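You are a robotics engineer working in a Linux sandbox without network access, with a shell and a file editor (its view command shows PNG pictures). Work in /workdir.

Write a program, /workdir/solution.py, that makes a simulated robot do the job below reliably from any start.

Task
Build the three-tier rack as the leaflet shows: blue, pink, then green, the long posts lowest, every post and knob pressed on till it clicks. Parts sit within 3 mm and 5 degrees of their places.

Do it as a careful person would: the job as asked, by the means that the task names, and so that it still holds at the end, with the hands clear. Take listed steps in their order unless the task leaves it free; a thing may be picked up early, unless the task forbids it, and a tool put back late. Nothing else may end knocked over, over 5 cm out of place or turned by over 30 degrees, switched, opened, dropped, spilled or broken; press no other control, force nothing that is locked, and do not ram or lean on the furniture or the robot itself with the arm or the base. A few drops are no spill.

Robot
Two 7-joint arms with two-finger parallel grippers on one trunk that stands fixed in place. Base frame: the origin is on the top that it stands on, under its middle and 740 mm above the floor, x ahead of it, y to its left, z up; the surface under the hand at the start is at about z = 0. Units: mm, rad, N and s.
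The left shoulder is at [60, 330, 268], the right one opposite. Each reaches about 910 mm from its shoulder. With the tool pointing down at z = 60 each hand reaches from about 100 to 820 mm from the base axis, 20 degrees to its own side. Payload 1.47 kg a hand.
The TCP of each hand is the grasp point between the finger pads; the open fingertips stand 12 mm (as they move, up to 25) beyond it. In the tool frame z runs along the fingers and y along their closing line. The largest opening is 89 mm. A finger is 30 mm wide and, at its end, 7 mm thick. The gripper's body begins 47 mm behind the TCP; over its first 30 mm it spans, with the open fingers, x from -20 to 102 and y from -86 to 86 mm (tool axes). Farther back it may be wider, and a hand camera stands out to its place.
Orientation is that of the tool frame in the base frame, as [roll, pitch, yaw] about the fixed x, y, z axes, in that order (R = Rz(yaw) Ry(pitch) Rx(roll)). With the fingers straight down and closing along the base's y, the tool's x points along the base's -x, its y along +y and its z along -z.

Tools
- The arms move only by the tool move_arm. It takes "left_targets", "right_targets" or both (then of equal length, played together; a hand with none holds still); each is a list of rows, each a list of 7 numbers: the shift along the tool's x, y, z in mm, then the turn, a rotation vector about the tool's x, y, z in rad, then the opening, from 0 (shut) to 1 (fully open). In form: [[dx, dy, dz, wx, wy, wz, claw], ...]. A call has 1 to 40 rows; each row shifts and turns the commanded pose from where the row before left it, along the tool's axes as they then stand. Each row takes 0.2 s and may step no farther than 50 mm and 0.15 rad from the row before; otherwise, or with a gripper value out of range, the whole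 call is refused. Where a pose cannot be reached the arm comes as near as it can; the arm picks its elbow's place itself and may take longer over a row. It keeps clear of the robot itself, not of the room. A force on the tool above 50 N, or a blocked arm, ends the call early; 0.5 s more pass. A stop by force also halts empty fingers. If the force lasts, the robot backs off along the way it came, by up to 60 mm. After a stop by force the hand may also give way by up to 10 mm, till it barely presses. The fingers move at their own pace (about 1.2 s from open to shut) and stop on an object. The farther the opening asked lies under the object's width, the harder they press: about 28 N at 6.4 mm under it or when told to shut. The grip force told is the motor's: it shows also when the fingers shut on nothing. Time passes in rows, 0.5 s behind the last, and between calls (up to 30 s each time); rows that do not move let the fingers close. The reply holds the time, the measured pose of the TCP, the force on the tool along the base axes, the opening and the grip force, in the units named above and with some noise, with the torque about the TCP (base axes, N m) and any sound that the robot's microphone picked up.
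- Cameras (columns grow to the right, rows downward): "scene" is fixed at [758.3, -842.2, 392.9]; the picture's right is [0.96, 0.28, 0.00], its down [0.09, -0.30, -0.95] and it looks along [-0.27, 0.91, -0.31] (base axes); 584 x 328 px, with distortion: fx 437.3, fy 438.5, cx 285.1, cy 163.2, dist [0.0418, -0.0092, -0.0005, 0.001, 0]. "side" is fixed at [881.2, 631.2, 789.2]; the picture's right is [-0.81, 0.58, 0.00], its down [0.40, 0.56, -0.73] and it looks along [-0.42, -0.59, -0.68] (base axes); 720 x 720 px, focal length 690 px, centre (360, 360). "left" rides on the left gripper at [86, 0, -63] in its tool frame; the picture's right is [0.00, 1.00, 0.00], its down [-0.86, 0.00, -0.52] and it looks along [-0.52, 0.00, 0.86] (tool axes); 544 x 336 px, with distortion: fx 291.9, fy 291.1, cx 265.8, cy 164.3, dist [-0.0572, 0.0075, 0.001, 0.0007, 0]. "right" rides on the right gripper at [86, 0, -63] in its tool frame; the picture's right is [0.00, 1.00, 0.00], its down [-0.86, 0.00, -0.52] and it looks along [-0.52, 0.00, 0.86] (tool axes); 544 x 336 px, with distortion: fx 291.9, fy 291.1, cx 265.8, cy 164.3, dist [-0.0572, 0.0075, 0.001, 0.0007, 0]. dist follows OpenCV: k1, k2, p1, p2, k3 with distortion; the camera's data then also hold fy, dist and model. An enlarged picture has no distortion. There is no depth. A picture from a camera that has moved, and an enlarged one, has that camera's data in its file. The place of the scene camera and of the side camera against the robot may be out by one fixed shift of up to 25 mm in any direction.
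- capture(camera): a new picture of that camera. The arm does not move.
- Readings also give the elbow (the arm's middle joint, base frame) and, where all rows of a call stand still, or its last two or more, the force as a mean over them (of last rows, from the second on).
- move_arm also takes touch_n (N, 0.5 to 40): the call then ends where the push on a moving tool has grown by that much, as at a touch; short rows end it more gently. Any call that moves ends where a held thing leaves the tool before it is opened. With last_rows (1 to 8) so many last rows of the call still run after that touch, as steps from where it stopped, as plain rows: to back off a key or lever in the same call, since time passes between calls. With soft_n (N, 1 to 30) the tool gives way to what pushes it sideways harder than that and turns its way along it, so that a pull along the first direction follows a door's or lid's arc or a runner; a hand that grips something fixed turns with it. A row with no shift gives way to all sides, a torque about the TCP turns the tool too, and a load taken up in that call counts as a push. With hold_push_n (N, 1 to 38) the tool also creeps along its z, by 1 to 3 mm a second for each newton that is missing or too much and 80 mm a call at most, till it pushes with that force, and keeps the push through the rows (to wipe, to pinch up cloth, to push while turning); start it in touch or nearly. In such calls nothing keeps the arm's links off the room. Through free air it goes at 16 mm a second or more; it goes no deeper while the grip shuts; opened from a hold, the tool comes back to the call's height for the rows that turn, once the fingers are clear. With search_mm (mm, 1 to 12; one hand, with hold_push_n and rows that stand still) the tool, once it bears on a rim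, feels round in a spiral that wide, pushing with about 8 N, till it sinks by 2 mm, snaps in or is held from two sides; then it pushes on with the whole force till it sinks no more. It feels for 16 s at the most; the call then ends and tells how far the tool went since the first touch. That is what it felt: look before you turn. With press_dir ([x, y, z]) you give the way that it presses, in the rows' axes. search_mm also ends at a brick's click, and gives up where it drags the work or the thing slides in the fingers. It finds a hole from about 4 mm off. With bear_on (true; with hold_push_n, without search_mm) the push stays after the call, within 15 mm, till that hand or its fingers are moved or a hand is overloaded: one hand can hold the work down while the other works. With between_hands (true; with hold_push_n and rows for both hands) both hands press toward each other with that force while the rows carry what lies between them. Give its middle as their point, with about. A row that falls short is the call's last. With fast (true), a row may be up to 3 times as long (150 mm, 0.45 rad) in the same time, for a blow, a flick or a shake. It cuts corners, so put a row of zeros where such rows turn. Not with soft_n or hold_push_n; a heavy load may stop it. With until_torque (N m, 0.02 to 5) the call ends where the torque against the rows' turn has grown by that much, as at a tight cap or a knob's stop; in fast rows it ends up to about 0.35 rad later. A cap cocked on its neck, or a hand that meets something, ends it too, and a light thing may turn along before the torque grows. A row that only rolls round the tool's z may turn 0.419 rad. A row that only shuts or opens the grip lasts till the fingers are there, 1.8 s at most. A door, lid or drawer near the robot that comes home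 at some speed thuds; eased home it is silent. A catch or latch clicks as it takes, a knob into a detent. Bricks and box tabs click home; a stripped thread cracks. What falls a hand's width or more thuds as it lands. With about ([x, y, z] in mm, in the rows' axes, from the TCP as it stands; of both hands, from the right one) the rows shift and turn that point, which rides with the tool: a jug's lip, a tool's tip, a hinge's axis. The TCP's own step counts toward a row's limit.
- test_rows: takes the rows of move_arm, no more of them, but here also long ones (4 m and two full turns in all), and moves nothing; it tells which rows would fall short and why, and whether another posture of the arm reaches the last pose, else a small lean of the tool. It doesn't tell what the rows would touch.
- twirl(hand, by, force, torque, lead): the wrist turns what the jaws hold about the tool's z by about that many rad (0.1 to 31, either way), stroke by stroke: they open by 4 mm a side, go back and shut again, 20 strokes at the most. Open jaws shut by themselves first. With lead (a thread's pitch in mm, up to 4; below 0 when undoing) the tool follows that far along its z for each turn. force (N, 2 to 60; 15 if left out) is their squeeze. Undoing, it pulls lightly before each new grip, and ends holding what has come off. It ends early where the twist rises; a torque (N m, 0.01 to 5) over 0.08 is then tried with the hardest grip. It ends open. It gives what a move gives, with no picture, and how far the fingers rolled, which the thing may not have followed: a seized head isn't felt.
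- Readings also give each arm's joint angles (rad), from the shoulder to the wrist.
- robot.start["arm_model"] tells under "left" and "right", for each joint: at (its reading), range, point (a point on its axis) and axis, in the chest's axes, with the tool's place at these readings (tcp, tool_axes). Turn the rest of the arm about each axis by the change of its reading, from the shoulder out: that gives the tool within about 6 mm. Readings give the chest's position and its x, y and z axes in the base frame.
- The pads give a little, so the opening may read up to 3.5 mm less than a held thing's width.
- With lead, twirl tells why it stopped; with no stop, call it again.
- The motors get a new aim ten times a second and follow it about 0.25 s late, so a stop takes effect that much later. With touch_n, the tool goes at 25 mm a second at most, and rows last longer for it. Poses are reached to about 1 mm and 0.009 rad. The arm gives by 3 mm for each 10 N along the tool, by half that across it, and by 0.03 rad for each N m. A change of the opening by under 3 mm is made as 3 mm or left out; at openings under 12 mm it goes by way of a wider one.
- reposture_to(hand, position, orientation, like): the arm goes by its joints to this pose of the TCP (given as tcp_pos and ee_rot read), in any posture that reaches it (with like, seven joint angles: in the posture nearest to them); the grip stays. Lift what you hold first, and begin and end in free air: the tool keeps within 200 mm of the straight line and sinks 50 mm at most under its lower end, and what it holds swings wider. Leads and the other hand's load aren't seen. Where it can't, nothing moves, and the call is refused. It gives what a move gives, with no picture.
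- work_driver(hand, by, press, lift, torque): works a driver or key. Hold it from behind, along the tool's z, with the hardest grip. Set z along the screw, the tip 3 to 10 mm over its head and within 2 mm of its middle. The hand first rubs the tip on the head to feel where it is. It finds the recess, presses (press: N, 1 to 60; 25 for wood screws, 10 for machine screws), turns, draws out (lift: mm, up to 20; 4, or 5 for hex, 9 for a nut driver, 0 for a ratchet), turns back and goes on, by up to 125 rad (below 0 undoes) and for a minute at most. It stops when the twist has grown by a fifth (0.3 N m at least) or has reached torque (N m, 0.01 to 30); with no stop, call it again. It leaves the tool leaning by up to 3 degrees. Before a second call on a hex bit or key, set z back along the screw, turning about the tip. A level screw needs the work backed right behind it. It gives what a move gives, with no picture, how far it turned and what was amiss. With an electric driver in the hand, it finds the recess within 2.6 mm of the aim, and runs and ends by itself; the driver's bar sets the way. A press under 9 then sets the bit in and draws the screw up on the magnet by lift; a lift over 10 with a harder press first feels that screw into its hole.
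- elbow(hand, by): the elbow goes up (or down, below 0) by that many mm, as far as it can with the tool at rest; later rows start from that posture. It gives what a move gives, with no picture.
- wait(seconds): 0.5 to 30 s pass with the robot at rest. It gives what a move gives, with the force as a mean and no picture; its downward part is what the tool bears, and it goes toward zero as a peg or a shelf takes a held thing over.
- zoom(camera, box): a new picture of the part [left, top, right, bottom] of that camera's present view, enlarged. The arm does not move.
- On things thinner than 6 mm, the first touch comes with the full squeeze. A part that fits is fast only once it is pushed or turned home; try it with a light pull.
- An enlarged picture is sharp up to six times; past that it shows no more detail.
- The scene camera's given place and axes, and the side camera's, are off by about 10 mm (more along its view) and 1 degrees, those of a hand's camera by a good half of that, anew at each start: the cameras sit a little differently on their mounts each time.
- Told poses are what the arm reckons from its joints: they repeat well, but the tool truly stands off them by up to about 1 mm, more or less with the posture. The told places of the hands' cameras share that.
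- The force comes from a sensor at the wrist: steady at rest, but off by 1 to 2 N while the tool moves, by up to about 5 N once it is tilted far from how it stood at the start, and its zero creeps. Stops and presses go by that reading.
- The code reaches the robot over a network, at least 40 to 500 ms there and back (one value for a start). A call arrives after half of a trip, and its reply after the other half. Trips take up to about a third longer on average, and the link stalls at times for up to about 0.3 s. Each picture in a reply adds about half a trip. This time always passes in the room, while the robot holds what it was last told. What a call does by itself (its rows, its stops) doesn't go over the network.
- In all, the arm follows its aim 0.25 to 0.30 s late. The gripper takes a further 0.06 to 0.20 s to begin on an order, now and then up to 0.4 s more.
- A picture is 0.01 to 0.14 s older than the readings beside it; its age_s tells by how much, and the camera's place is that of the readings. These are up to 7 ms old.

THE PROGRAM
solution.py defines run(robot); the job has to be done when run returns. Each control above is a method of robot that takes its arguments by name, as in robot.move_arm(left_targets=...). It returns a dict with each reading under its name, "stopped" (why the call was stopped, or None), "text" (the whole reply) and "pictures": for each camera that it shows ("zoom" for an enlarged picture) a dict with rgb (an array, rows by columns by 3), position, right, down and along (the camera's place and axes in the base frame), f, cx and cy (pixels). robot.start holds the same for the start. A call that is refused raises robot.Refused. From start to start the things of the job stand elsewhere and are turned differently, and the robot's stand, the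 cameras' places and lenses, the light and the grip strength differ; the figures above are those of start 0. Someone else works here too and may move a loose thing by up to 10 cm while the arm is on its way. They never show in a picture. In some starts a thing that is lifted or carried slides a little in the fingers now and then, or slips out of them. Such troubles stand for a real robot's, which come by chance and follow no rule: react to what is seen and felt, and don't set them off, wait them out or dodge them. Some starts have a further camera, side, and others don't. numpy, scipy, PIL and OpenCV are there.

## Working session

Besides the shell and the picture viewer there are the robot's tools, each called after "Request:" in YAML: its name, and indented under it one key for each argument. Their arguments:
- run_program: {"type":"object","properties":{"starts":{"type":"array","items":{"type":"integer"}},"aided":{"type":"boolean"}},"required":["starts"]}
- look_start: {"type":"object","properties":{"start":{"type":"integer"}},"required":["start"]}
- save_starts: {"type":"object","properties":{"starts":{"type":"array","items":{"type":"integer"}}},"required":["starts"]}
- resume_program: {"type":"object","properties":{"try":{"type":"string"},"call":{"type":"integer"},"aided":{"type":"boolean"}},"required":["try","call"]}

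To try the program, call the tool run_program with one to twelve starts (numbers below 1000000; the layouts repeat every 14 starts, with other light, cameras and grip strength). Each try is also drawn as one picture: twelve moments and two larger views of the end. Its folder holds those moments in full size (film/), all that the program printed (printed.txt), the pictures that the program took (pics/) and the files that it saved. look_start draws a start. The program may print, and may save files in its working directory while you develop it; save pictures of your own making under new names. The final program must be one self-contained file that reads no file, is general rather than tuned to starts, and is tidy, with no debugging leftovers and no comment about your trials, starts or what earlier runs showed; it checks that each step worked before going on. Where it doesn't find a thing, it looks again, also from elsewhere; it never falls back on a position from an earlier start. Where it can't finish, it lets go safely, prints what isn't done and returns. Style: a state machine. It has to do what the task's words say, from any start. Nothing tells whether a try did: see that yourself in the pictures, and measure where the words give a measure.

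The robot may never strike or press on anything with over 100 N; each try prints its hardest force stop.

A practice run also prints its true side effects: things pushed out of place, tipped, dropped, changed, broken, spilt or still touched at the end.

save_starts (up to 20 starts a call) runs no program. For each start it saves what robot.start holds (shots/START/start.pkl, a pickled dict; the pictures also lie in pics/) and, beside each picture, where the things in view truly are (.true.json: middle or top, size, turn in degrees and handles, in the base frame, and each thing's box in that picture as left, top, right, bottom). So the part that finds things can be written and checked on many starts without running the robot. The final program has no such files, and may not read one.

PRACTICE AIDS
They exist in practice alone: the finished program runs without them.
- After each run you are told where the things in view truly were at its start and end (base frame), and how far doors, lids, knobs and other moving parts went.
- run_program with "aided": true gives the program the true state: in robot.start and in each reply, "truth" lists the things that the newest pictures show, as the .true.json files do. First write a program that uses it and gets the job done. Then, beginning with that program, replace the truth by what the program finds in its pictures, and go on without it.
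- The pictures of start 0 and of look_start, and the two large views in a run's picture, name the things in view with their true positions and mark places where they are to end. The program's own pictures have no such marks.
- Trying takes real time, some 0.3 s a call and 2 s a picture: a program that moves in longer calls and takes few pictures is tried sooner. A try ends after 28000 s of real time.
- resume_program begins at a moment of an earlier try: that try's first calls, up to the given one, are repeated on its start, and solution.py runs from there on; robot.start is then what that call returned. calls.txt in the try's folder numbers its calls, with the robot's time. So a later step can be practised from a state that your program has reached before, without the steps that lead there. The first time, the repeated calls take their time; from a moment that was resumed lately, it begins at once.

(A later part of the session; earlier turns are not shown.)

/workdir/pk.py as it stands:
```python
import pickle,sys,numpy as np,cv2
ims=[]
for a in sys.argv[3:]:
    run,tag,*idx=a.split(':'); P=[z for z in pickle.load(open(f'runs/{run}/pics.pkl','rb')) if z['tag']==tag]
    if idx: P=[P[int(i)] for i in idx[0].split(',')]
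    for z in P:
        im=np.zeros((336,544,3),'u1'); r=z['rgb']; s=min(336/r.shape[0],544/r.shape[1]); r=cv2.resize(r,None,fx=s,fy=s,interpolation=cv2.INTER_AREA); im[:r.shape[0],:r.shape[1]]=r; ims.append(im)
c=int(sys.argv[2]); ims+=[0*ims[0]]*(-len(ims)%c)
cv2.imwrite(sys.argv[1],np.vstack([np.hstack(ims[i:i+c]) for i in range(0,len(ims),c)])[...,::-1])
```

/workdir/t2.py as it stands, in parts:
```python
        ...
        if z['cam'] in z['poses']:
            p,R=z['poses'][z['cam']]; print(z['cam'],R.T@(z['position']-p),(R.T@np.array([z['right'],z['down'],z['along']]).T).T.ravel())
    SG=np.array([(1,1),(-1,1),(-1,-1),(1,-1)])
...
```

View /workdir/v/a.png

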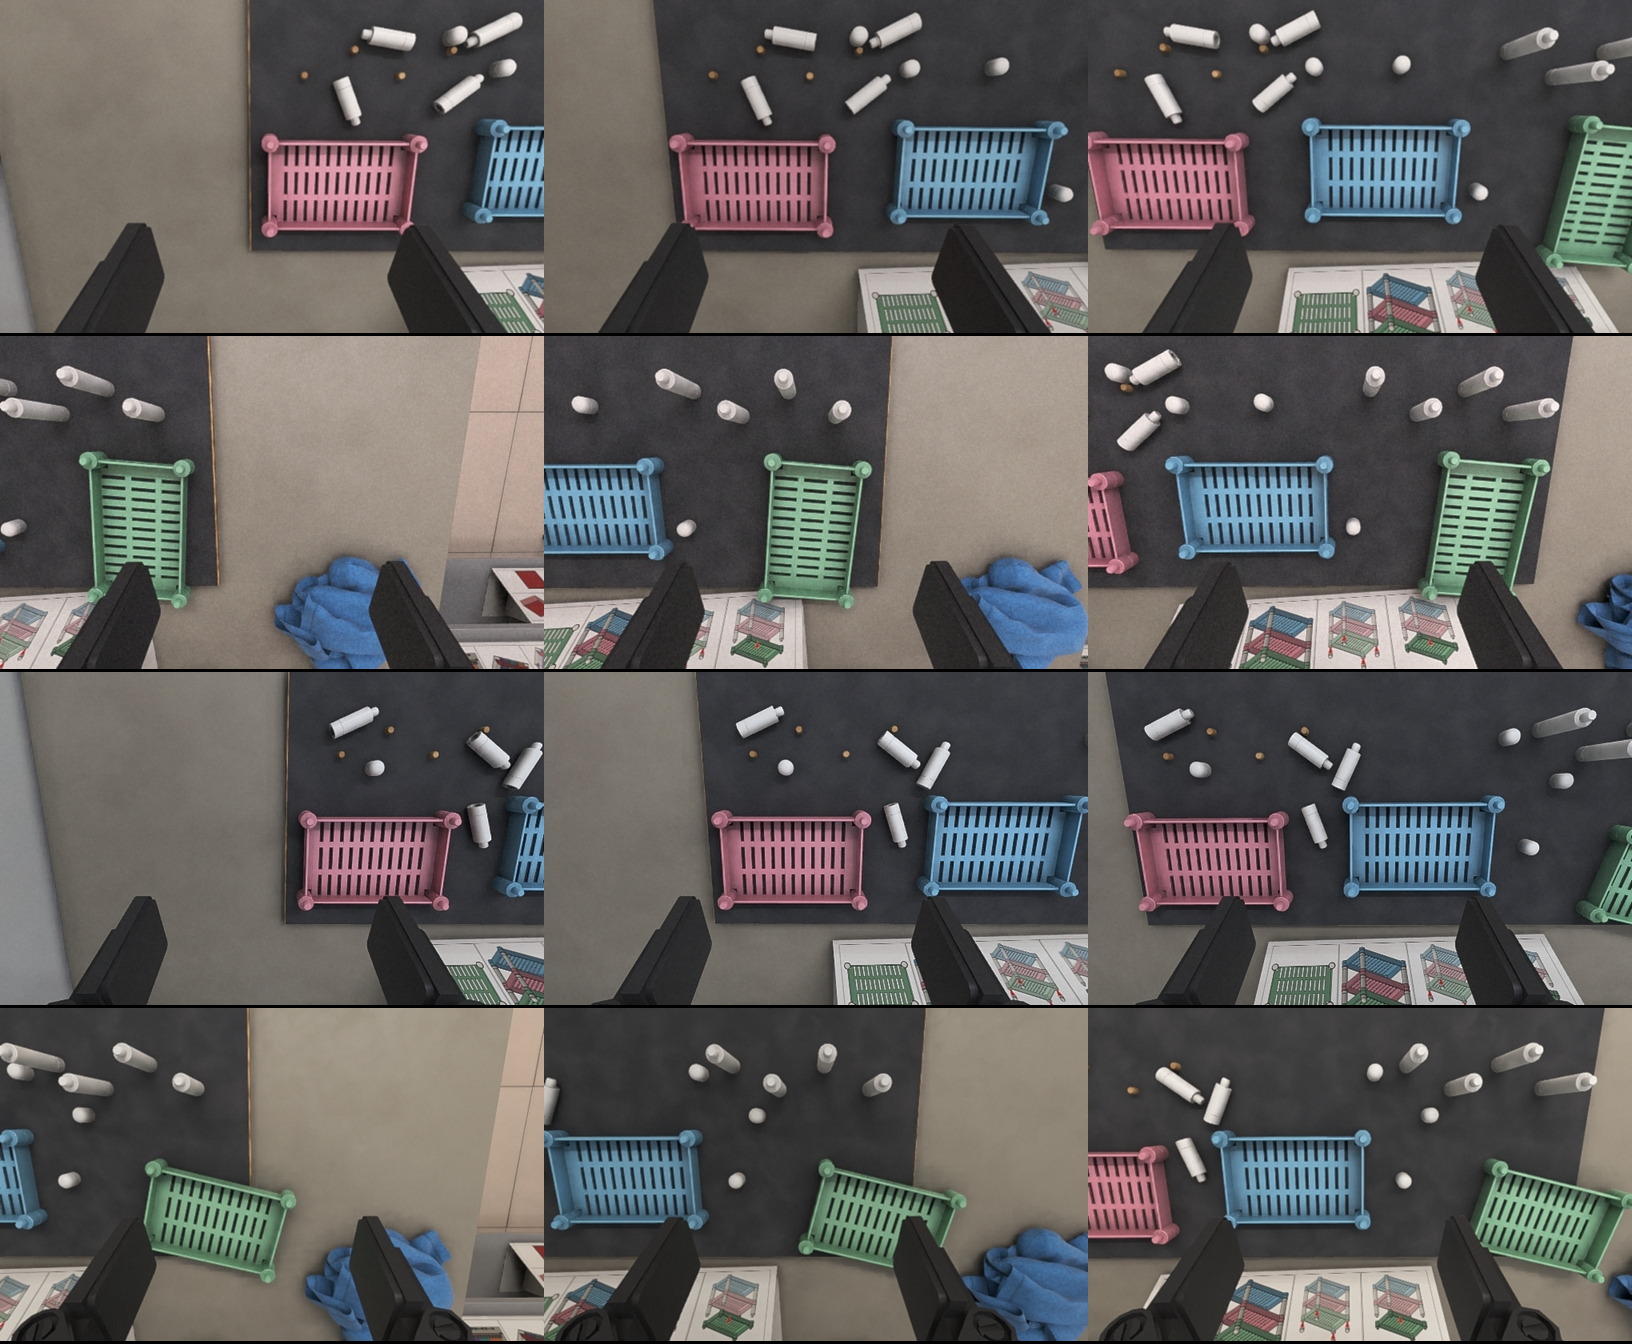

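```bash
cd /workdir && python3 - <<'E'
import pickle,collections
for r in('004_start7','005_start7','003_start7'):
    P=pickle.load(open(f'runs/{r}/pics.pkl','rb')); print(r,collections.Counter(z['tag'] for z in P))
E
python3 pk.py v/a.png 3 004_start7:wide:0,1,2 005_start7:obs 005_start7:hand 005_start7:hand2 005_start7:hover 003_start7:above:0,1,2
```

```text
004_start7 Counter({'wide': 18, 'c0': 18, 'c1': 18, 'c2': 18, 'c3': 18, 'grip': 10, 'part': 6})
005_start7 Counter({'survey': 6, 'obs': 3, 'ho': 2, 'heldtier': 1, 'hover': 1, 'held': 1, 'hand': 1, 'hand2': 1})
003_start7 Counter({'': 12, 'hover': 8, 'held': 8, 'above': 8})
```

View /workdir/v/a.png

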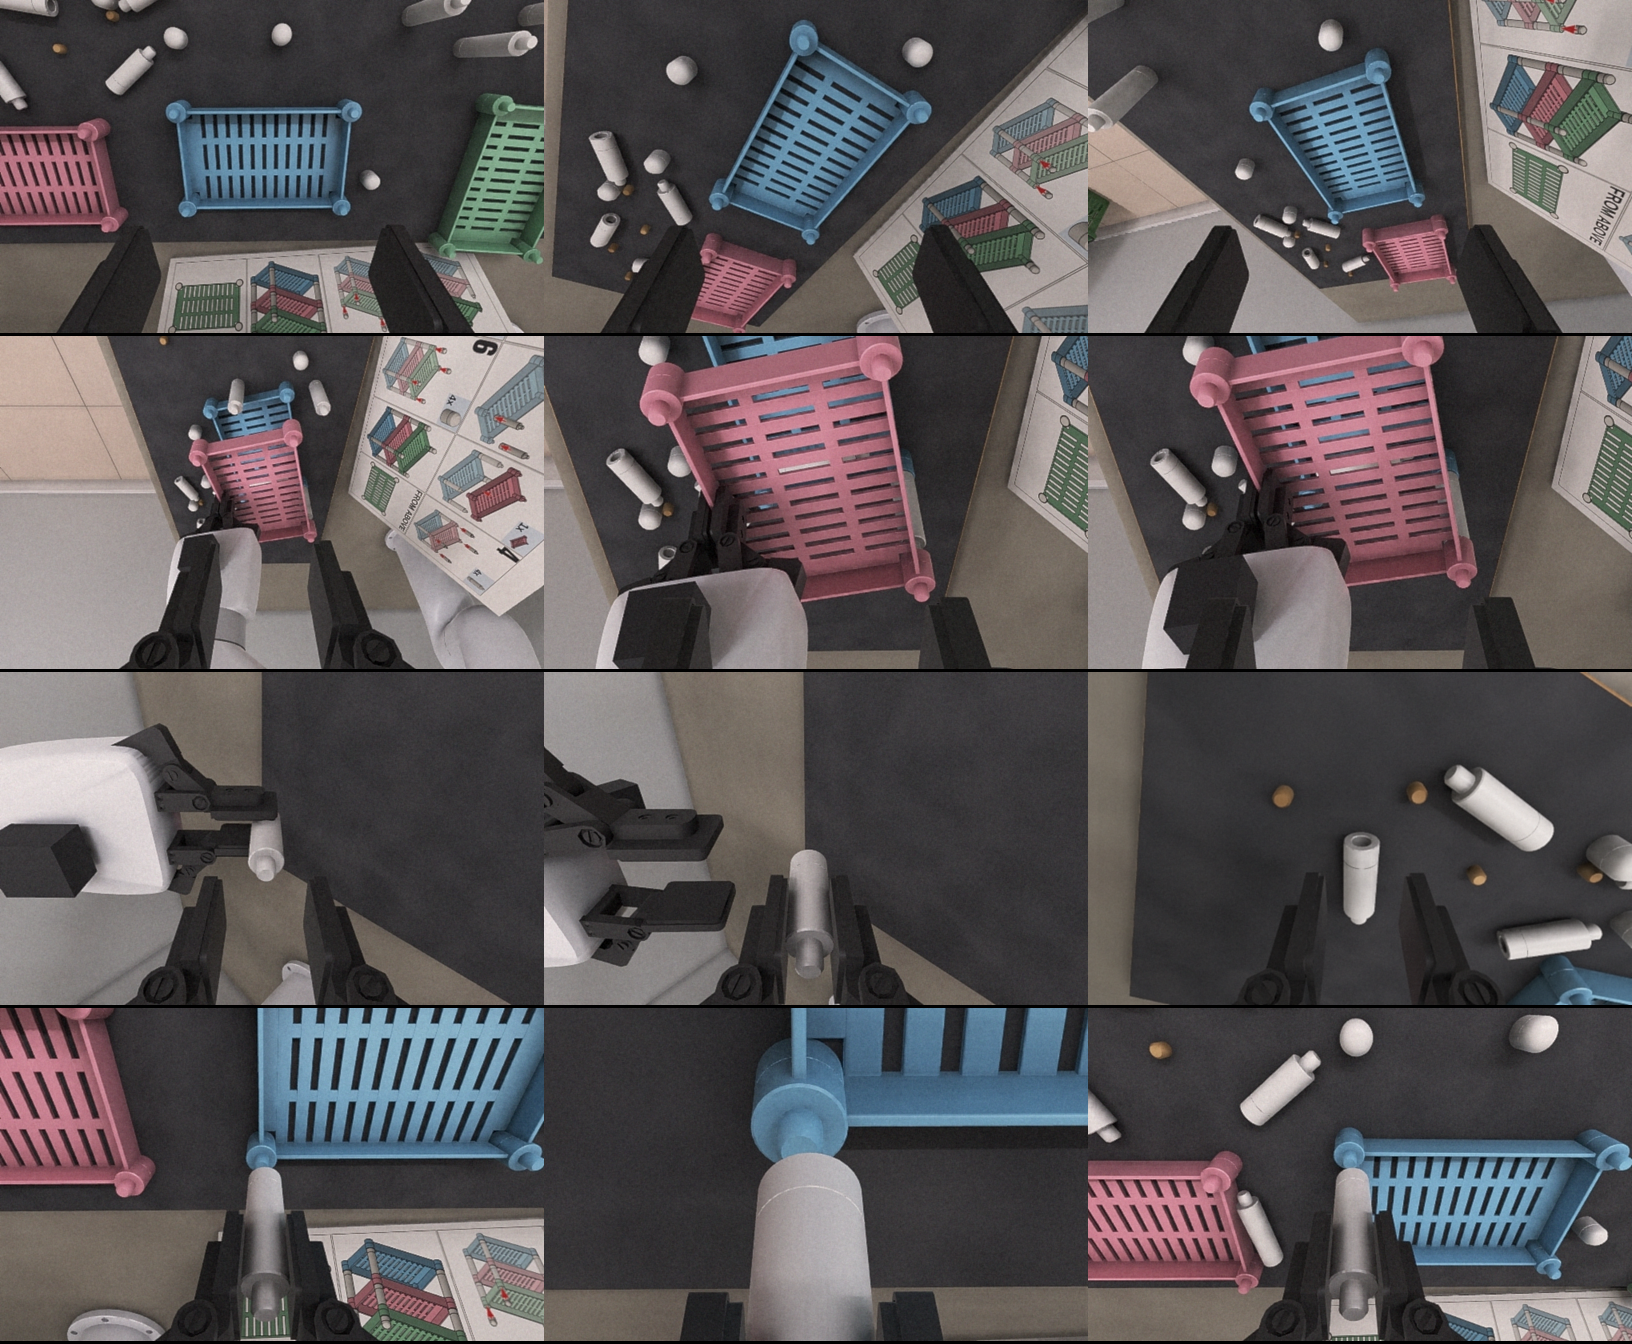

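```bash
mkdir -p /workdir/src && cd /workdir && cat > src/1_geometry.py <<'E'
"""Builds the three-tier rack with two arms, guided by the hand cameras and the wrist forces.

The file has five parts: shapes, vision, arms, grasp planning and the state machine.
Lengths are in mm, angles in rad, forces in N. A pose is a 4 x 4 matrix in the base frame.
"""
from dataclasses import dataclass, replace
from enum import Enum, auto
from functools import cached_property, lru_cache
from itertools import product

import cv2
import numpy as np
from numpy.linalg import inv, norm
from scipy.optimize import least_squares
from scipy.spatial.distance import cdist
from scipy.spatial.transform import Rotation

# ---------------------------------------------------------------------------------- shapes

UP = np.array([0.0, 0.0, 1.0])
BOARD = 12.0                  # thickness of the kit board
RADIUS = 9.5                  # of posts and knobs
STUD = 10.0                   # height of a stud
BOSS = 26.0                   # height of a tier's corner boss
WALL = 22.0                   # height of a tier's wall
FLOOR = 3.0                   # thickness of a tier's floor
HALF_X, HALF_Y = 92.0, 57.0   # from a tier's middle to its studs
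CORNERS = [(HALF_X, HALF_Y), (-HALF_X, HALF_Y), (-HALF_X, -HALF_Y), (HALF_X, -HALF_Y)]
TIERS = ("blue", "pink", "green")
FITTINGS = ("long post", "short post", "knob")      # what is pressed onto each tier
LENGTH = {"long post": 70.0, "short post": 50.0, "knob": 22.0}      # without the stud


def pose(shift=(0, 0, 0), turn=(0, 0, 0)):
    matrix = np.eye(4)
    matrix[:3, :3] = Rotation.from_rotvec(np.array(turn, float)).as_matrix()
    matrix[:3, 3] = shift
    return matrix


def frame(x_axis, z_axis, origin):
    matrix = np.eye(4)
    matrix[:3] = np.c_[x_axis, np.cross(z_axis, x_axis), z_axis, origin]
    return matrix


def carry(matrix, points):
    return np.asarray(points, float) @ matrix[:3, :3].T + matrix[:3, 3]


def turn_of(matrix):
    return Rotation.from_matrix(matrix[:3, :3]).as_rotvec()


def swing(start, end):
    """The smallest turn that takes one unit vector to another."""
    axis = np.cross(start, end)
    return axis * np.arctan2(norm(axis), np.dot(start, end)) / max(norm(axis), 1e-12)


def raised(matrix, height):
    return pose(height * UP) @ matrix


def wrap(angle):
    return (angle + np.pi) % (2 * np.pi) - np.pi


class Lathe:
    """A convex body of revolution about an upright axis. Its profile lists (radius, height);
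    the rings named in `creases` show as edges even where they are no part of the silhouette."""

    def __init__(self, profile, creases=(), foot=(0, 0, 0)):
        self.profile, self.creases = np.array(profile, float), creases
        self.foot = np.array(foot, float)
        self.radius = self.profile[:, 0].max()
        self.low, self.high = self.profile[0, 1], self.profile[-1, 1]

    def at(self, shift):
        return Lathe(self.profile, self.creases, self.foot + shift)

    def outline(self, eye, step):
        """Rows of (point, tangent) along the edges that are seen from the eye."""
        eye = eye - self.foot
        knots = np.vstack([(0, self.low), self.profile, (0, self.high)])
        runs = np.diff(knots, axis=0)
        away, bearing = np.hypot(*eye[:2]) + 1e-9, np.arctan2(eye[1], eye[0])
        rows = []
        for i, (r, h) in enumerate(self.profile):
            a = np.linspace(-np.pi, np.pi, int(2 * np.pi * r / step), endpoint=False)
            below, above = (dh * (away * np.cos(a) - r) > dr * (eye[2] - h)
                            for dr, dh in runs[i:i + 2])
            a = a[below | above if i in self.creases else below ^ above] + bearing
            rows.append(np.c_[r * np.cos(a), r * np.sin(a), h + 0 * a,
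                              -np.sin(a), np.cos(a), 0 * a])
            dr, dh = run = runs[i + 1]
            graze = (r + dr * (eye[2] - h) / dh) / away if dh > step else 1
            if abs(graze) < 1:
                count = int(norm(run) / step)
                line = (r, h) + np.outer((np.arange(count) + 0.5) / count, run)
                for a in (bearing + np.arccos(graze), bearing - np.arccos(graze)):
                    plane = np.array([[np.cos(a), np.sin(a), 0], UP])
                    rows.append(np.c_[line @ plane, np.tile(run @ plane / norm(run), (count, 1))])
        return np.vstack(rows) + np.r_[self.foot, 0, 0, 0]

    def hides(self, points, eye, margin):
        start, ray = points - self.foot, eye - points + 1e-9
        a, b = (ray[:, :2] ** 2).sum(1), (start[:, :2] * ray[:, :2]).sum(1)
        square = b * b - a * ((start[:, :2] ** 2).sum(1) - (self.radius + margin) ** 2)
        root = np.sqrt(np.maximum(square, 0))
        ends = (np.array([[self.low - margin], [self.high + margin]]) - start[:, 2]) / ray[:, 2]
        enter = np.maximum((-b - root) / a, ends.min(0)).clip(0)
        return enter < np.minimum((root - b) / a, ends.max(0))

    def balls(self):
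        """Rows of (centre, radius) of spheres that together stand in for the body."""
        inset = min(0.7 * self.radius, (self.high - self.low) / 2)
        heights = np.linspace(self.low + inset, self.high - inset,
                              int((self.high - self.low) / 6) + 1)
        return np.c_[self.foot + np.outer(heights, UP), self.radius + 0 * heights]


class Box:
    """A block along the axes. Only a block that is `edged` adds its long edges to outlines."""

    def __init__(self, corner, opposite, edged=False):
        self.low, self.high = np.minimum(corner, opposite) * 1.0, np.maximum(corner, opposite) * 1.0
        self.edged = edged

    def outline(self, eye, step):
        rows = [np.empty((0, 6))]
        if self.edged:
            along = int(np.argmax(self.high - self.low))
            across = 1 - along
            ends, facing = (self.low, self.high), (eye < self.low, eye > self.high)
            places = np.arange(self.low[along], self.high[along], 4 * step)
            for side, top in product((0, 1), repeat=2):
                if facing[side][across] != facing[top][2]:
                    line = np.zeros((len(places), 6))
                    line[:, along], line[:, 3 + along] = places, 1
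                    line[:, across], line[:, 2] = ends[side][across], ends[top][2]
                    rows.append(line)
        return np.vstack(rows)

    def hides(self, points, eye, margin):
        ray = eye - points + 1e-9
        near, far = (self.low - margin - points) / ray, (self.high + margin - points) / ray
        return np.minimum(near, far).max(1).clip(0) < np.maximum(near, far).min(1)

    def balls(self):
        size = self.high - self.low
        radius = size.min() / 2
        spans = [np.linspace(low + radius, high - radius, int(length / (5 + radius)) + 1)
                 for low, high, length in zip(self.low, self.high, size - 2 * radius)]
        return np.array(list(product(*spans, [radius])))


class Shape:
    """A rigid thing made of lathes and boxes."""

    def __init__(self, solids):
        self.solids = list(solids)

    def outline(self, eye, step):
        pieces = [solid.outline(eye, step) for solid in self.solids]
        owner = np.repeat(np.arange(len(pieces)), [len(piece) for piece in pieces])
        rows = np.vstack(pieces)
        for i, solid in enumerate(self.solids):
            seen = (owner == i) | ~solid.hides(rows[:, :3], eye, 0.5)
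            rows, owner = rows[seen], owner[seen]
        return rows

    @cached_property
    def balls(self):
        return np.vstack([solid.balls() for solid in self.solids])


def pillar(radius, height):
    """A post or a boss: a socket below, a stud on top."""
    return [Lathe([(5.6, 0), (radius - 0.7, 0), (radius, 0.7), (radius, height - 0.7),
                   (radius - 0.7, height)], creases=(0,)),
            Lathe([(5, height), (5, height + STUD - 1.5), (3.8, height + STUD)])]


def tier_shape():
    solids = [solid.at((x, y, 0)) for x, y in CORNERS for solid in pillar(10.5, BOSS)]
    for x, y in CORNERS[::2]:
        solids.append(Box((-x, y - 1.5, 0), (x, y + 1.5, WALL), edged=True))
        solids.append(Box((x - 1.5, -y, 0), (x + 1.5, y, WALL), edged=True))
    return Shape(solids + [Box((-HALF_X, -HALF_Y, 0), (HALF_X, HALF_Y, FLOOR))])


SHAPES = {
    **dict.fromkeys(TIERS, tier_shape()),
    "long post": Shape(pillar(RADIUS, LENGTH["long post"])),
    "short post": Shape(pillar(RADIUS, LENGTH["short post"])),
    "knob": Shape([Lathe([(5.6, 0), (8.8, 0), (RADIUS, 0.7), (RADIUS, 18), (5.5, 22)], (0,))]),
    "peg": Shape([Lathe([(4.3, 0), (4.3, 8), (3.5, 9)])]),
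}


def fingertip(opening):
    """How far the fingertips stand beyond the TCP."""
    return np.interp(opening, [0, 19, 40, 65, 89], [24.1, 25, 23.5, 19.5, 12])


@lru_cache(maxsize=None)
def gripper_shape(opening):
    """Pads, fingers and knuckles, then linkage, body, camera, bracket, plug and wrist."""
    tip, half = fingertip(opening), opening / 2
    boxes = []
    for side in (1, -1):
        boxes += [Box((-16, side * half, tip - 41), (16, side * (half + 6.5), tip)),
                  Box((-10, side * half, tip - 41), (10, side * (half + 13), tip - 10)),
                  Box((-11, side * half, tip - 62), (11, side * (half + 28), tip - 38))]
    return Shape(boxes + [Box((-12, -52 - 0.8 * half, -62), (12, 52 + 0.8 * half, -34)),
                          Box((-25, -50, -145), (37, 50, -45)),
                          Box((-54, -22, -122), (-20, 22, -78)),
                          Box((-46, -46, -330), (46, 46, -145))])


@dataclass(frozen=True, eq=False)
class Body:
    """A thing at a pose. Its origin is the middle of its foot, its z runs up its axis."""
    name: str
    pose: np.ndarray
    shape: Shape

    @classmethod
    def of(cls, name, place):
        return cls(name, place, SHAPES[name])

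    @property
    def foot(self):
        return self.pose[:3, 3]

    @property
    def axis(self):
        return self.pose[:3, 2]

    @cached_property
    def balls(self):
        return np.c_[carry(self.pose, self.shape.balls[:, :3]), self.shape.balls[:, 3]]

    @property
    def middle(self):
        return (self.balls[:, :3].min(0) + self.balls[:, :3].max(0)) / 2

    def at(self, place):
        return replace(self, pose=place)

    def hides(self, points, eye, margin=1.5):
        back = inv(self.pose)
        points, eye = carry(back, points), carry(back, eye)
        return np.any([solid.hides(points, eye, margin) for solid in self.shape.solids], axis=0)

E
cat > src/2_vision.py <<'E'

# ---------------------------------------------------------------------------------- vision

HUES = {"blue": (205, 28, 0.28), "pink": (342, 24, 0.25), "green": (130, 45, 0.17),
        "brown": (33, 15, 0.42)}       # middle and half width in degrees, least saturation
DIRECTIONS = 12                        # edge directions told apart in a coarse search


class View:
    """An undistorted picture of a hand camera."""

    def __init__(self, picture, mount, opening):
        self.rgb = np.asarray(picture["rgb"])
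        self.size = np.array(self.rgb.shape[1::-1])
        self.focal = picture["f"]
        self.centre = np.array([picture["cx"], picture["cy"]]) - 0.5
        self.told = self.camera = camera_pose(picture)
        self.tool = self.told @ inv(mount)
        self.gripper = Body("gripper", self.tool, gripper_shape(round(opening)))
        self.depths = {}

    @property
    def eye(self):
        return self.camera[:3, 3]

    def project(self, points):
        """The pixels of points, and the pixels per mm there."""
        local = (points - self.eye) @ self.camera[:3, :3]
        scale = self.focal / np.maximum(local[..., 2], 1e-3)
        return local[..., :2] * scale[..., None] + self.centre, scale

    def sees(self, points, others=(), margin=1.5):
        pixels, _ = self.project(points)
        seen = ((pixels > 3) & (pixels < self.size - 4)).all(1)
        for body in (self.gripper, *others):
            seen[seen] = ~body.hides(points[seen], self.eye, margin)
        return seen

    @cached_property
    def smooth(self):
        return cv2.GaussianBlur(self.rgb.astype(np.float32), (0, 0), 0.8)

    @cached_property
    def hsv(self):
        """Hue, saturation and value, with the colour cast of the black board taken out."""
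        value = self.smooth.max(2)
        low, high = np.percentile(value, [12, 30])
        cast = np.median(self.smooth[(value >= low) & (value <= high)], axis=0) + 1
        return cv2.split(cv2.cvtColor(self.smooth * (cast.mean() / cast), cv2.COLOR_RGB2HSV))

    def mask(self, colour):
        hue, saturation, value = self.hsv
        if colour == "black":
            return value < 1.5 * np.percentile(value, 25)
        if colour == "white":
            ground = cv2.morphologyEx(value, cv2.MORPH_OPEN, np.ones((31, 31), np.uint8))
            return (saturation < 0.2) & (value > ground + 32)
        middle, width, least = HUES[colour]
        return (abs((hue - middle + 180) % 360 - 180) < width) & (saturation > least) & (value > 50)

    def depth_in(self, colour, points):
        """How many mm inside a patch of that colour the points appear; negative outside."""
        if colour not in self.depths:
            mask = self.mask(colour).astype(np.uint8)
            self.depths[colour] = (cv2.distanceTransform(mask, cv2.DIST_L2, 5)
                                   - cv2.distanceTransform(1 - mask, cv2.DIST_L2, 5))
        pixels, scale = self.project(points)
        column, row = np.clip(np.rint(pixels), 0, self.size - 1).astype(int).T
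        return self.depths[colour][row, column] / scale

    def trace(self, body, others):
        """The visible outline of a body: points, their pixels, picture normals and scales."""
        _, scale = self.project(body.middle)
        rows = body.shape.outline(carry(inv(body.pose), self.eye), np.clip(2 / scale, 0.8, 2))
        points = carry(body.pose, rows[:, :3])
        seen = self.sees(points, others)
        points, tangents = points[seen], rows[seen, 3:] @ body.pose[:3, :3].T
        pixels, scale = self.project(points)
        normals = (self.project(points + 0.1 * tangents)[0] - pixels)[:, ::-1] * (1, -1)
        return points, pixels, normals / (norm(normals, axis=1, keepdims=True) + 1e-12), scale

    def edges(self, pixels, normals, reach):
        """The offset along each normal to the edge nearby, and that edge's strength."""
        steps = np.arange(-np.ceil(reach) - 2, np.ceil(reach) + 2.1, 0.5)
        across = pixels[:, None] + steps[:, None] * normals[:, None]
        along = (normals[:, ::-1] * (1, -1))[:, None]
        profile = np.mean([cv2.remap(self.smooth, (across + k * along).astype(np.float32), None,
                                     cv2.INTER_LINEAR, borderMode=cv2.BORDER_REPLICATE)
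                           for k in (-1.5, 0, 1.5)], axis=0)
        slope, steps = norm(profile[:, 4:] - profile[:, :-4], axis=2) / 2, steps[3:-3]
        before, here, after = slope[:, :-2], slope[:, 1:-1], slope[:, 2:]
        peaks = np.where((here >= before) & (here > after), here, 0)
        best = np.argmax(np.sqrt(peaks) * np.exp(-0.5 * (steps / reach) ** 2), axis=1)
        before, here, after, peaks = (a[np.arange(len(best)), best]
                                      for a in (before, here, after, peaks))
        bend = np.minimum(before - 2 * here + after, -1e-6)
        return steps[best] + np.clip(0.25 * (before - after) / bend, -0.25, 0.25), peaks

    def edge_maps(self, blur):
        """For each edge direction, how clearly every pixel lies on such an edge (0 to 1)."""
        picture = cv2.GaussianBlur(self.smooth, (0, 0), blur) * (blur / 8)
        dx, dy = cv2.Sobel(picture, -1, 1, 0), cv2.Sobel(picture, -1, 0, 1)
        xx, xy, yy = (dx * dx).sum(2), (dx * dy).sum(2), (dy * dy).sum(2)
        maps = []
        for angle in np.arange(DIRECTIONS) * np.pi / DIRECTIONS:
            c, s = float(np.cos(angle)), float(np.sin(angle))
            across = (c * c * xx + 2 * c * s * xy + s * s * yy).clip(0)
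            strength = (np.sqrt(across) - np.sqrt((xx + yy - across).clip(0))).clip(0)
            maps.append(strength / (strength + 15))
        return np.array(maps)


def camera_pose(picture):
    axes = np.c_[picture["right"], picture["down"], picture["along"]]
    return pose(picture["position"], turn_of(axes))


@dataclass
class Match:
    """Outline points, each with the plane through the eye in which its edge was seen."""
    view: View
    points: np.ndarray
    planes: np.ndarray
    noise: np.ndarray
    tried: int

    @property
    def errors(self):
        return ((self.points - self.view.eye) * self.planes).sum(1) / self.noise


def match(view, body, others, reach):
    """Pairs the body's outline with the picture's edges within `reach` mm."""
    points, pixels, normals, scale = view.trace(body, others)
    if len(points) < 12:
        return None
    offset, strength = view.edges(pixels, normals, max(1.8, reach * np.median(scale)))
    found = pixels + offset[:, None] * normals - view.centre
    planes = np.c_[normals, -(normals * found).sum(1) / view.focal] @ view.camera[:3, :3].T
    planes /= norm(planes, axis=1, keepdims=True) + 1e-12
    good = strength > 4
    return Match(view, points[good], planes[good], np.hypot(0.4 / scale[good], 0.15), len(points))


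def sweep(views, body, others, pivot, ranges):
    """Tries a grid of shifts and turns about the pivot; gives the motion that fits best."""
    spans = [np.arange(-round(half / step), round(half / step) + 1) * step
             for half, step in (ranges.get(i, (0, 1)) for i in range(6))]
    shifts = np.array(list(product(*spans[:3])), float)
    turns = [pose(turn=turn) for turn in product(*spans[3:])]
    scores = np.tile(-1e-6 * norm(shifts, axis=1), (len(turns), 1))
    for view in views:
        points, _, normals, scale = view.trace(body, others)
        if len(points) < 12:
            continue
        maps = view.edge_maps(float(np.clip(0.6 * np.median(scale), 0.8, 3)))
        stride = len(points) // 200 + 1
        bins = np.rint(np.arctan2(*normals[::stride].T[::-1]) * DIRECTIONS / np.pi).astype(int)
        for score, turn in zip(scores, turns):
            turned = carry(pivot @ turn @ inv(pivot), points[::stride])
            pixels, _ = view.project(turned + (shifts @ pivot[:3, :3].T)[:, None])
            pixels = np.clip(np.rint(pixels), 0, view.size - 1).astype(int)
            score += maps[bins % DIRECTIONS, pixels[..., 1], pixels[..., 0]].sum(1)
    turn, shift = np.unravel_index(scores.argmax(), scores.shape)
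    return pose(shifts[shift]) @ turns[turn]


def align(views, body, spread, ranges=None, others=(), pivot=None):
    """Fits a body to the edges in the views.

    `spread` tells how far it may be out in each shift and turn of the pivot's axes (the base's
    axes at its middle, if none is given). `ranges` maps some of these six to (half range, step)
    for a coarse search. Gives the fitted body and the share of its outline that was found.
    """
    pivot = pose(body.middle) if pivot is None else pivot
    local = inv(pivot) @ body.pose
    motion = sweep(views, body, others, pivot, ranges) if ranges else np.eye(4)
    stiffness = np.diag(1 / np.square(spread))
    support = 0.0
    for reach, slack in ((2.0, 4), (1.2, 2.5), (0.7, 1.5), (0.7, 1.5)):
        here = pivot @ motion
        matches = [m for view in views if (m := match(view, body.at(here @ local), others, reach))]
        if not matches:
            return body, 0.0
        errors = np.concatenate([m.errors for m in matches])
        slopes = np.vstack([np.c_[m.planes @ here[:3, :3],
                                  np.cross(m.points - here[:3, 3], m.planes) @ here[:3, :3]]
                            / m.noise[:, None] for m in matches])
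        gone, step = np.r_[motion[:3, 3], turn_of(motion)], np.zeros(6)
        for _ in range(6):
            weighted = 0.1 * slopes.T / (1 + ((errors + slopes @ step) / slack) ** 2) ** 2
            step = -np.linalg.solve(weighted @ slopes + stiffness,
                                    weighted @ errors + stiffness @ gone)
        motion = motion @ pose(step[:3], step[3:])
        support = np.sum(abs(errors + slopes @ step) < 2) / sum(m.tried for m in matches)
    return body.at(pivot @ motion @ local), support


def calibrate(views, tier):
    """Finds how a camera really sits on its mount from views of one tier lying on the board.

    Gives the correction to the camera's told pose, the tier, and the share of edges that agree.
    """
    seen = []
    for view in views:
        found, support = align([view], tier, (15, 15, 10, 0.02, 0.02, 0.05),
                               {0: (21, 1.5), 1: (21, 1.5), 2: (9, 4.5), 5: (0.04, 0.02)})
        if support > 0.5:
            seen.append((view, found))
    if len(seen) < len(views) - 1:
        return np.eye(4), tier, 0.0
    views, fits = zip(*seen)
    spread = np.array([8, 8, 8, 0.02, 0.02, 0.02, 20, 20, 0.1, 0.002, 0.002, 0.1])

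    def unpack(x):
        x = x * spread
        return pose(x[:3], x[3:6]), tier.pose @ pose(x[6:9], x[9:])

    def errors(x, pairs):
        correction, place = unpack(x)
        return np.concatenate([3 * x] + [
            (carry(inv(m.view.told @ correction) @ place @ inv(fit.pose), m.points)
             * (m.planes @ m.view.camera[:3, :3])).sum(1) / m.noise for m, fit in pairs])

    x = np.zeros(12)
    for reach in (0.7, 1.0, 0.7):
        pairs = [(m, fit) for view, fit in zip(views, fits) if (m := match(view, fit, (), reach))]
        result = least_squares(errors, x, loss="soft_l1", args=(pairs,))
        x = result.x
        correction, place = unpack(x)
        fits = [tier.at(place)] * len(views)
        for view in views:
            view.camera = view.told @ correction
    return correction, fits[0], np.sum(abs(result.fun) < 2) / sum(m.tried for m, _ in pairs)

E
cat > build.py <<'E'
import glob,sys
s=''.join(open(f).read() for f in sorted(glob.glob('/workdir/src/[0-9]_*.py')))
open('/workdir/rack.py','w').write(s)
E
python3 build.py
cat > off.py <<'E'
import pickle,numpy as np,cv2,time
from rack import *
np.set_printoptions(precision=2,suppress=True,linewidth=200)
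MOUNT=frame([0,1,0],np.array([-.5175,0,.8557]),[86.2,0.3,-63.1])
def load(run,tag,cam=None):
    P=[z for z in pickle.load(open(f'runs/{run}/pics.pkl','rb')) if z['tag']==tag and z['cam'] in ((cam,) if cam else ('left','right'))]
    V=[]
    for z in P:
        v=View(z,MOUNT,z['w'][z['cam']]); v.z=z; V.append(v)
    return V
def draw(v,bodies,others=(),k=2,crop=None):
    im=cv2.resize(v.rgb,None,fx=k,fy=k,interpolation=cv2.INTER_CUBIC)
    for b in bodies:
        _,px,_,_=v.trace(b,[o for o in list(others)+list(bodies) if o is not b])
        for p in px: cv2.circle(im,tuple(np.round(((p+.5)*k-.5)*16).astype(int)),12,(255,30,0),-1,cv2.LINE_AA,4)
    if crop: im=cv2.getRectSubPix(im,(crop,crop),tuple(map(float,(v.project(bodies[0].middle)[0])*k)))
    return im
def sheet(ims,cols,out='v/a.png',scale=1):
    h=max(i.shape[0] for i in ims);w=max(i.shape[1] for i in ims)
    ims=[np.pad(i,((0,h-i.shape[0]),(0,w-i.shape[1]),(0,0))) for i in ims]; ims+=[0*ims[0]]*(-len(ims)%cols)
    a=np.vstack([np.hstack(ims[i:i+cols]) for i in range(0,len(ims),cols)])
    cv2.imwrite(out,cv2.resize(a,None,fx=scale,fy=scale,interpolation=cv2.INTER_AREA)[...,::-1])
def six(T): return np.r_[T[:3,3],np.degrees(turn_of(T))]
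E
cat > t3.py <<'E'
from off import *
ims=[]
for h in('left','right'):
    V=load('004_start7','wide',h); t=time.time()
    c,T,s=calibrate(V,Body.of('blue',pose((415,40,12),(0,0,np.pi/2+.02))))
    print(h,len(V),six(c),six(T.pose),s,time.time()-t)
    Z=sum([load('004_start7','c%d'%k,h) for k in range(4)],[])
    for v in Z: v.camera=v.told@c
    T2,s=align(Z,T,(5,5,5,.1,.1,.1)); print(six(T2.pose),s)
    ims+=[draw(v,[T2],k=1) for v in Z[:3]+Z[12:15]]
    for v in load('004_start7','part',h):
        v.camera=v.told@c
        B=[]
        for t in v.z['truth']:
            if 'knob' in t['name']:
                b,s=align([v],Body.of('knob',pose(t['centre'][:2]+[12])),(3,3,.1,.001,.001,.001)); print(t['centre'],b.foot,s); B.append(b)
        ims.append(draw(v,B,k=1))
sheet(ims,3)
import pprint; s=pickle.load(open('shots/0/start.pkl','rb')); print(s['arm_model'])
E
python3 t3.py; python3 t2.py runs/004_start7 45 | grep ' 5 '
```

```text
left 9 [-5.19  2.23  7.21  0.09  0.13 -0.47] [409.98  45.1   12.62   0.1    0.14  90.1 ] 0.8507165605095541 2.0307300090789795
[409.86  45.29  11.77   0.18  -0.02  90.05] 0.751004016064257
[539.0, 133.0, 23.0] [538.19 135.43  11.98] 0.5204081632653061
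[542.0, 27.0, 23.0] [541.59  28.3   12.  ] 0.7692307692307693
[382.0, -83.0, 23.0] [382. -83.  12.] 0.0
[575.0, 197.0, 23.0] [574.54 197.94  12.  ] 0.5833333333333334
[539.0, 133.0, 23.0] [539. 133.  12.] 0.0
[542.0, 27.0, 23.0] [542.  27.  12.] 0.0
[382.0, -83.0, 23.0] [382. -83.  12.] 0.0
[575.0, 197.0, 23.0] [575. 197.  12.] 0.0
[539.0, 133.0, 23.0] [539. 133.  12.] 0.0
[542.0, 27.0, 23.0] [542.  27.  12.] 0.0
[382.0, -83.0, 23.0] [382. -83.  12.] 0.0
[575.0, 197.0, 23.0] [575. 197.  12.] 0.0
right 9 [-0.73 -0.56 -1.08 -0.08  0.62 -0.07] [410.04  44.63  12.63   0.08  -0.    90.15] 0.8597682780663204 1.9661643505096436
[410.11  44.68  11.96   0.01  -0.02  90.12] 0.7862752430815259
[539.0, 133.0, 23.0] [539. 133.  12.] 0.0
[542.0, 27.0, 23.0] [542.08  26.31  11.99] 0.8151260504201681
[382.0, -83.0, 23.0] [382. -83.  12.] 0.0
[575.0, 197.0, 23.0] [575. 197.  12.] 0.0
[539.0, 133.0, 23.0] [538.99 133.21  12.  ] 0.5348837209302325
[542.0, 27.0, 23.0] [541.93  25.95  11.99] 0.5918367346938775
[382.0, -83.0, 23.0] [382.46 -84.98  11.99] 0.7586206896551724
[575.0, 197.0, 23.0] [574.21 196.53  12.  ] 0.27906976744186046
[539.0, 133.0, 23.0] [539. 133.  12.] 0.0
[542.0, 27.0, 23.0] [542.19  24.2   11.99] 0.4696969696969697
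[382.0, -83.0, 23.0] [382. -83.  12.] 0.0
[575.0, 197.0, 23.0] [575. 197.  12.] 0.0
{'left': {'at': [1.21649, -0.56461, -0.94405, 2.24397, -0.4688, 1.28596, -2.64574], 'range': [[-3.05433, 3.05433], [-2.02458, 2.05949], [-3.05433, 3.05433], [-0.05236, 3.15905], [-3.05433, 3.05433], [-1.65806, 3.10669], [-3.05433, 3.05433]], 'point': [[60.0, 330.0, 0.0], [60.0, 330.0, 0.0], [5.6, 477.0, 247.6], [54.5, 467.4, 264.0], [377.4, 332.5, 234.0], [377.4, 332.5, 234.0], [444.2, 296.4, 137.0]], 'axis': [[0.0, 0.0, -1.0], [0.9379, 0.3469, 0.0], [0.1856, -0.5019, -0.8448], [0.3128, 0.8452, -0.4334], [-0.844, 0.4566, 0.2814], [0.4758, 0.8795, 0.0001], [0.0002, -0.0003, 1.0]], 'slides': [False, False, False, False, False, False, False], 'tcp': [444.2, 296.4, -12.8], 'tool_axes': [[-1.0, 0.0, 0.0002], [0.0, 1.0, 0.0003], [-0.0002, 0.0003, -1.0]]}, 'right': {'at': [1.79402, -0.51138, -1.54933, 1.87728, -0.53372, 1.31685, -2.74488], 'range': [[-3.05433, 3.05433], [-2.02458, 2.05949], [-3.05433, 3.05433], [-0.05236, 3.15905], [-3.05433, 3.05433], [-1.65806, 3.10669], [-3.05433, 3.05433]], 'point': [[60.0, -330.0, 0.0], [60.0, -330.0, 0.0], [91.7, -469.8, 255.6], [142.7, -457.2, 256.1], [479.2, -359.3, 234.1], [479.2, -359.3, 234.1], [549.3, -330.4, 137.0]], 'axis': [[0.0, 0.0, 1.0], [-0.9752, -0.2214, 0.0], [0.1084, -0.4772, 0.8721], [-0.214, 0.8455, 0.4893], [0.8929, 0.3724, -0.2531], [-0.3858, 0.9226, -0.0034], [-0.0004, -0.0039, -1.0]], 'slides': [False, False, False, False, False, False, False], 'tcp': [549.2, -331.0, -12.8], 'tool_axes': [[-1.0, 0.0007, 0.0004], [0.0007, 1.0, -0.0039], [-0.0004, -0.0039, -1.0]]}}
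right 5 36 cam [-1.161 -0.92  -3.86  -0.348  1.246  0.17 ] tier [-0.107 -0.274  0.146 -0.011  0.117  0.01 ] dims [57.518 92.829 10.603  0.653  5.054  1.591  3.844 36.084] mad 0.03507513573985932
left 5 36 cam [-5.593  1.659  4.787 -0.135  0.376 -0.793] tier [-0.164  0.144 -0.045 -0.005  0.138  0.164] dims [57.461 92.748 10.6    0.593  5.036  1.546  3.844 36.126] mad 0.03078197552636386
```

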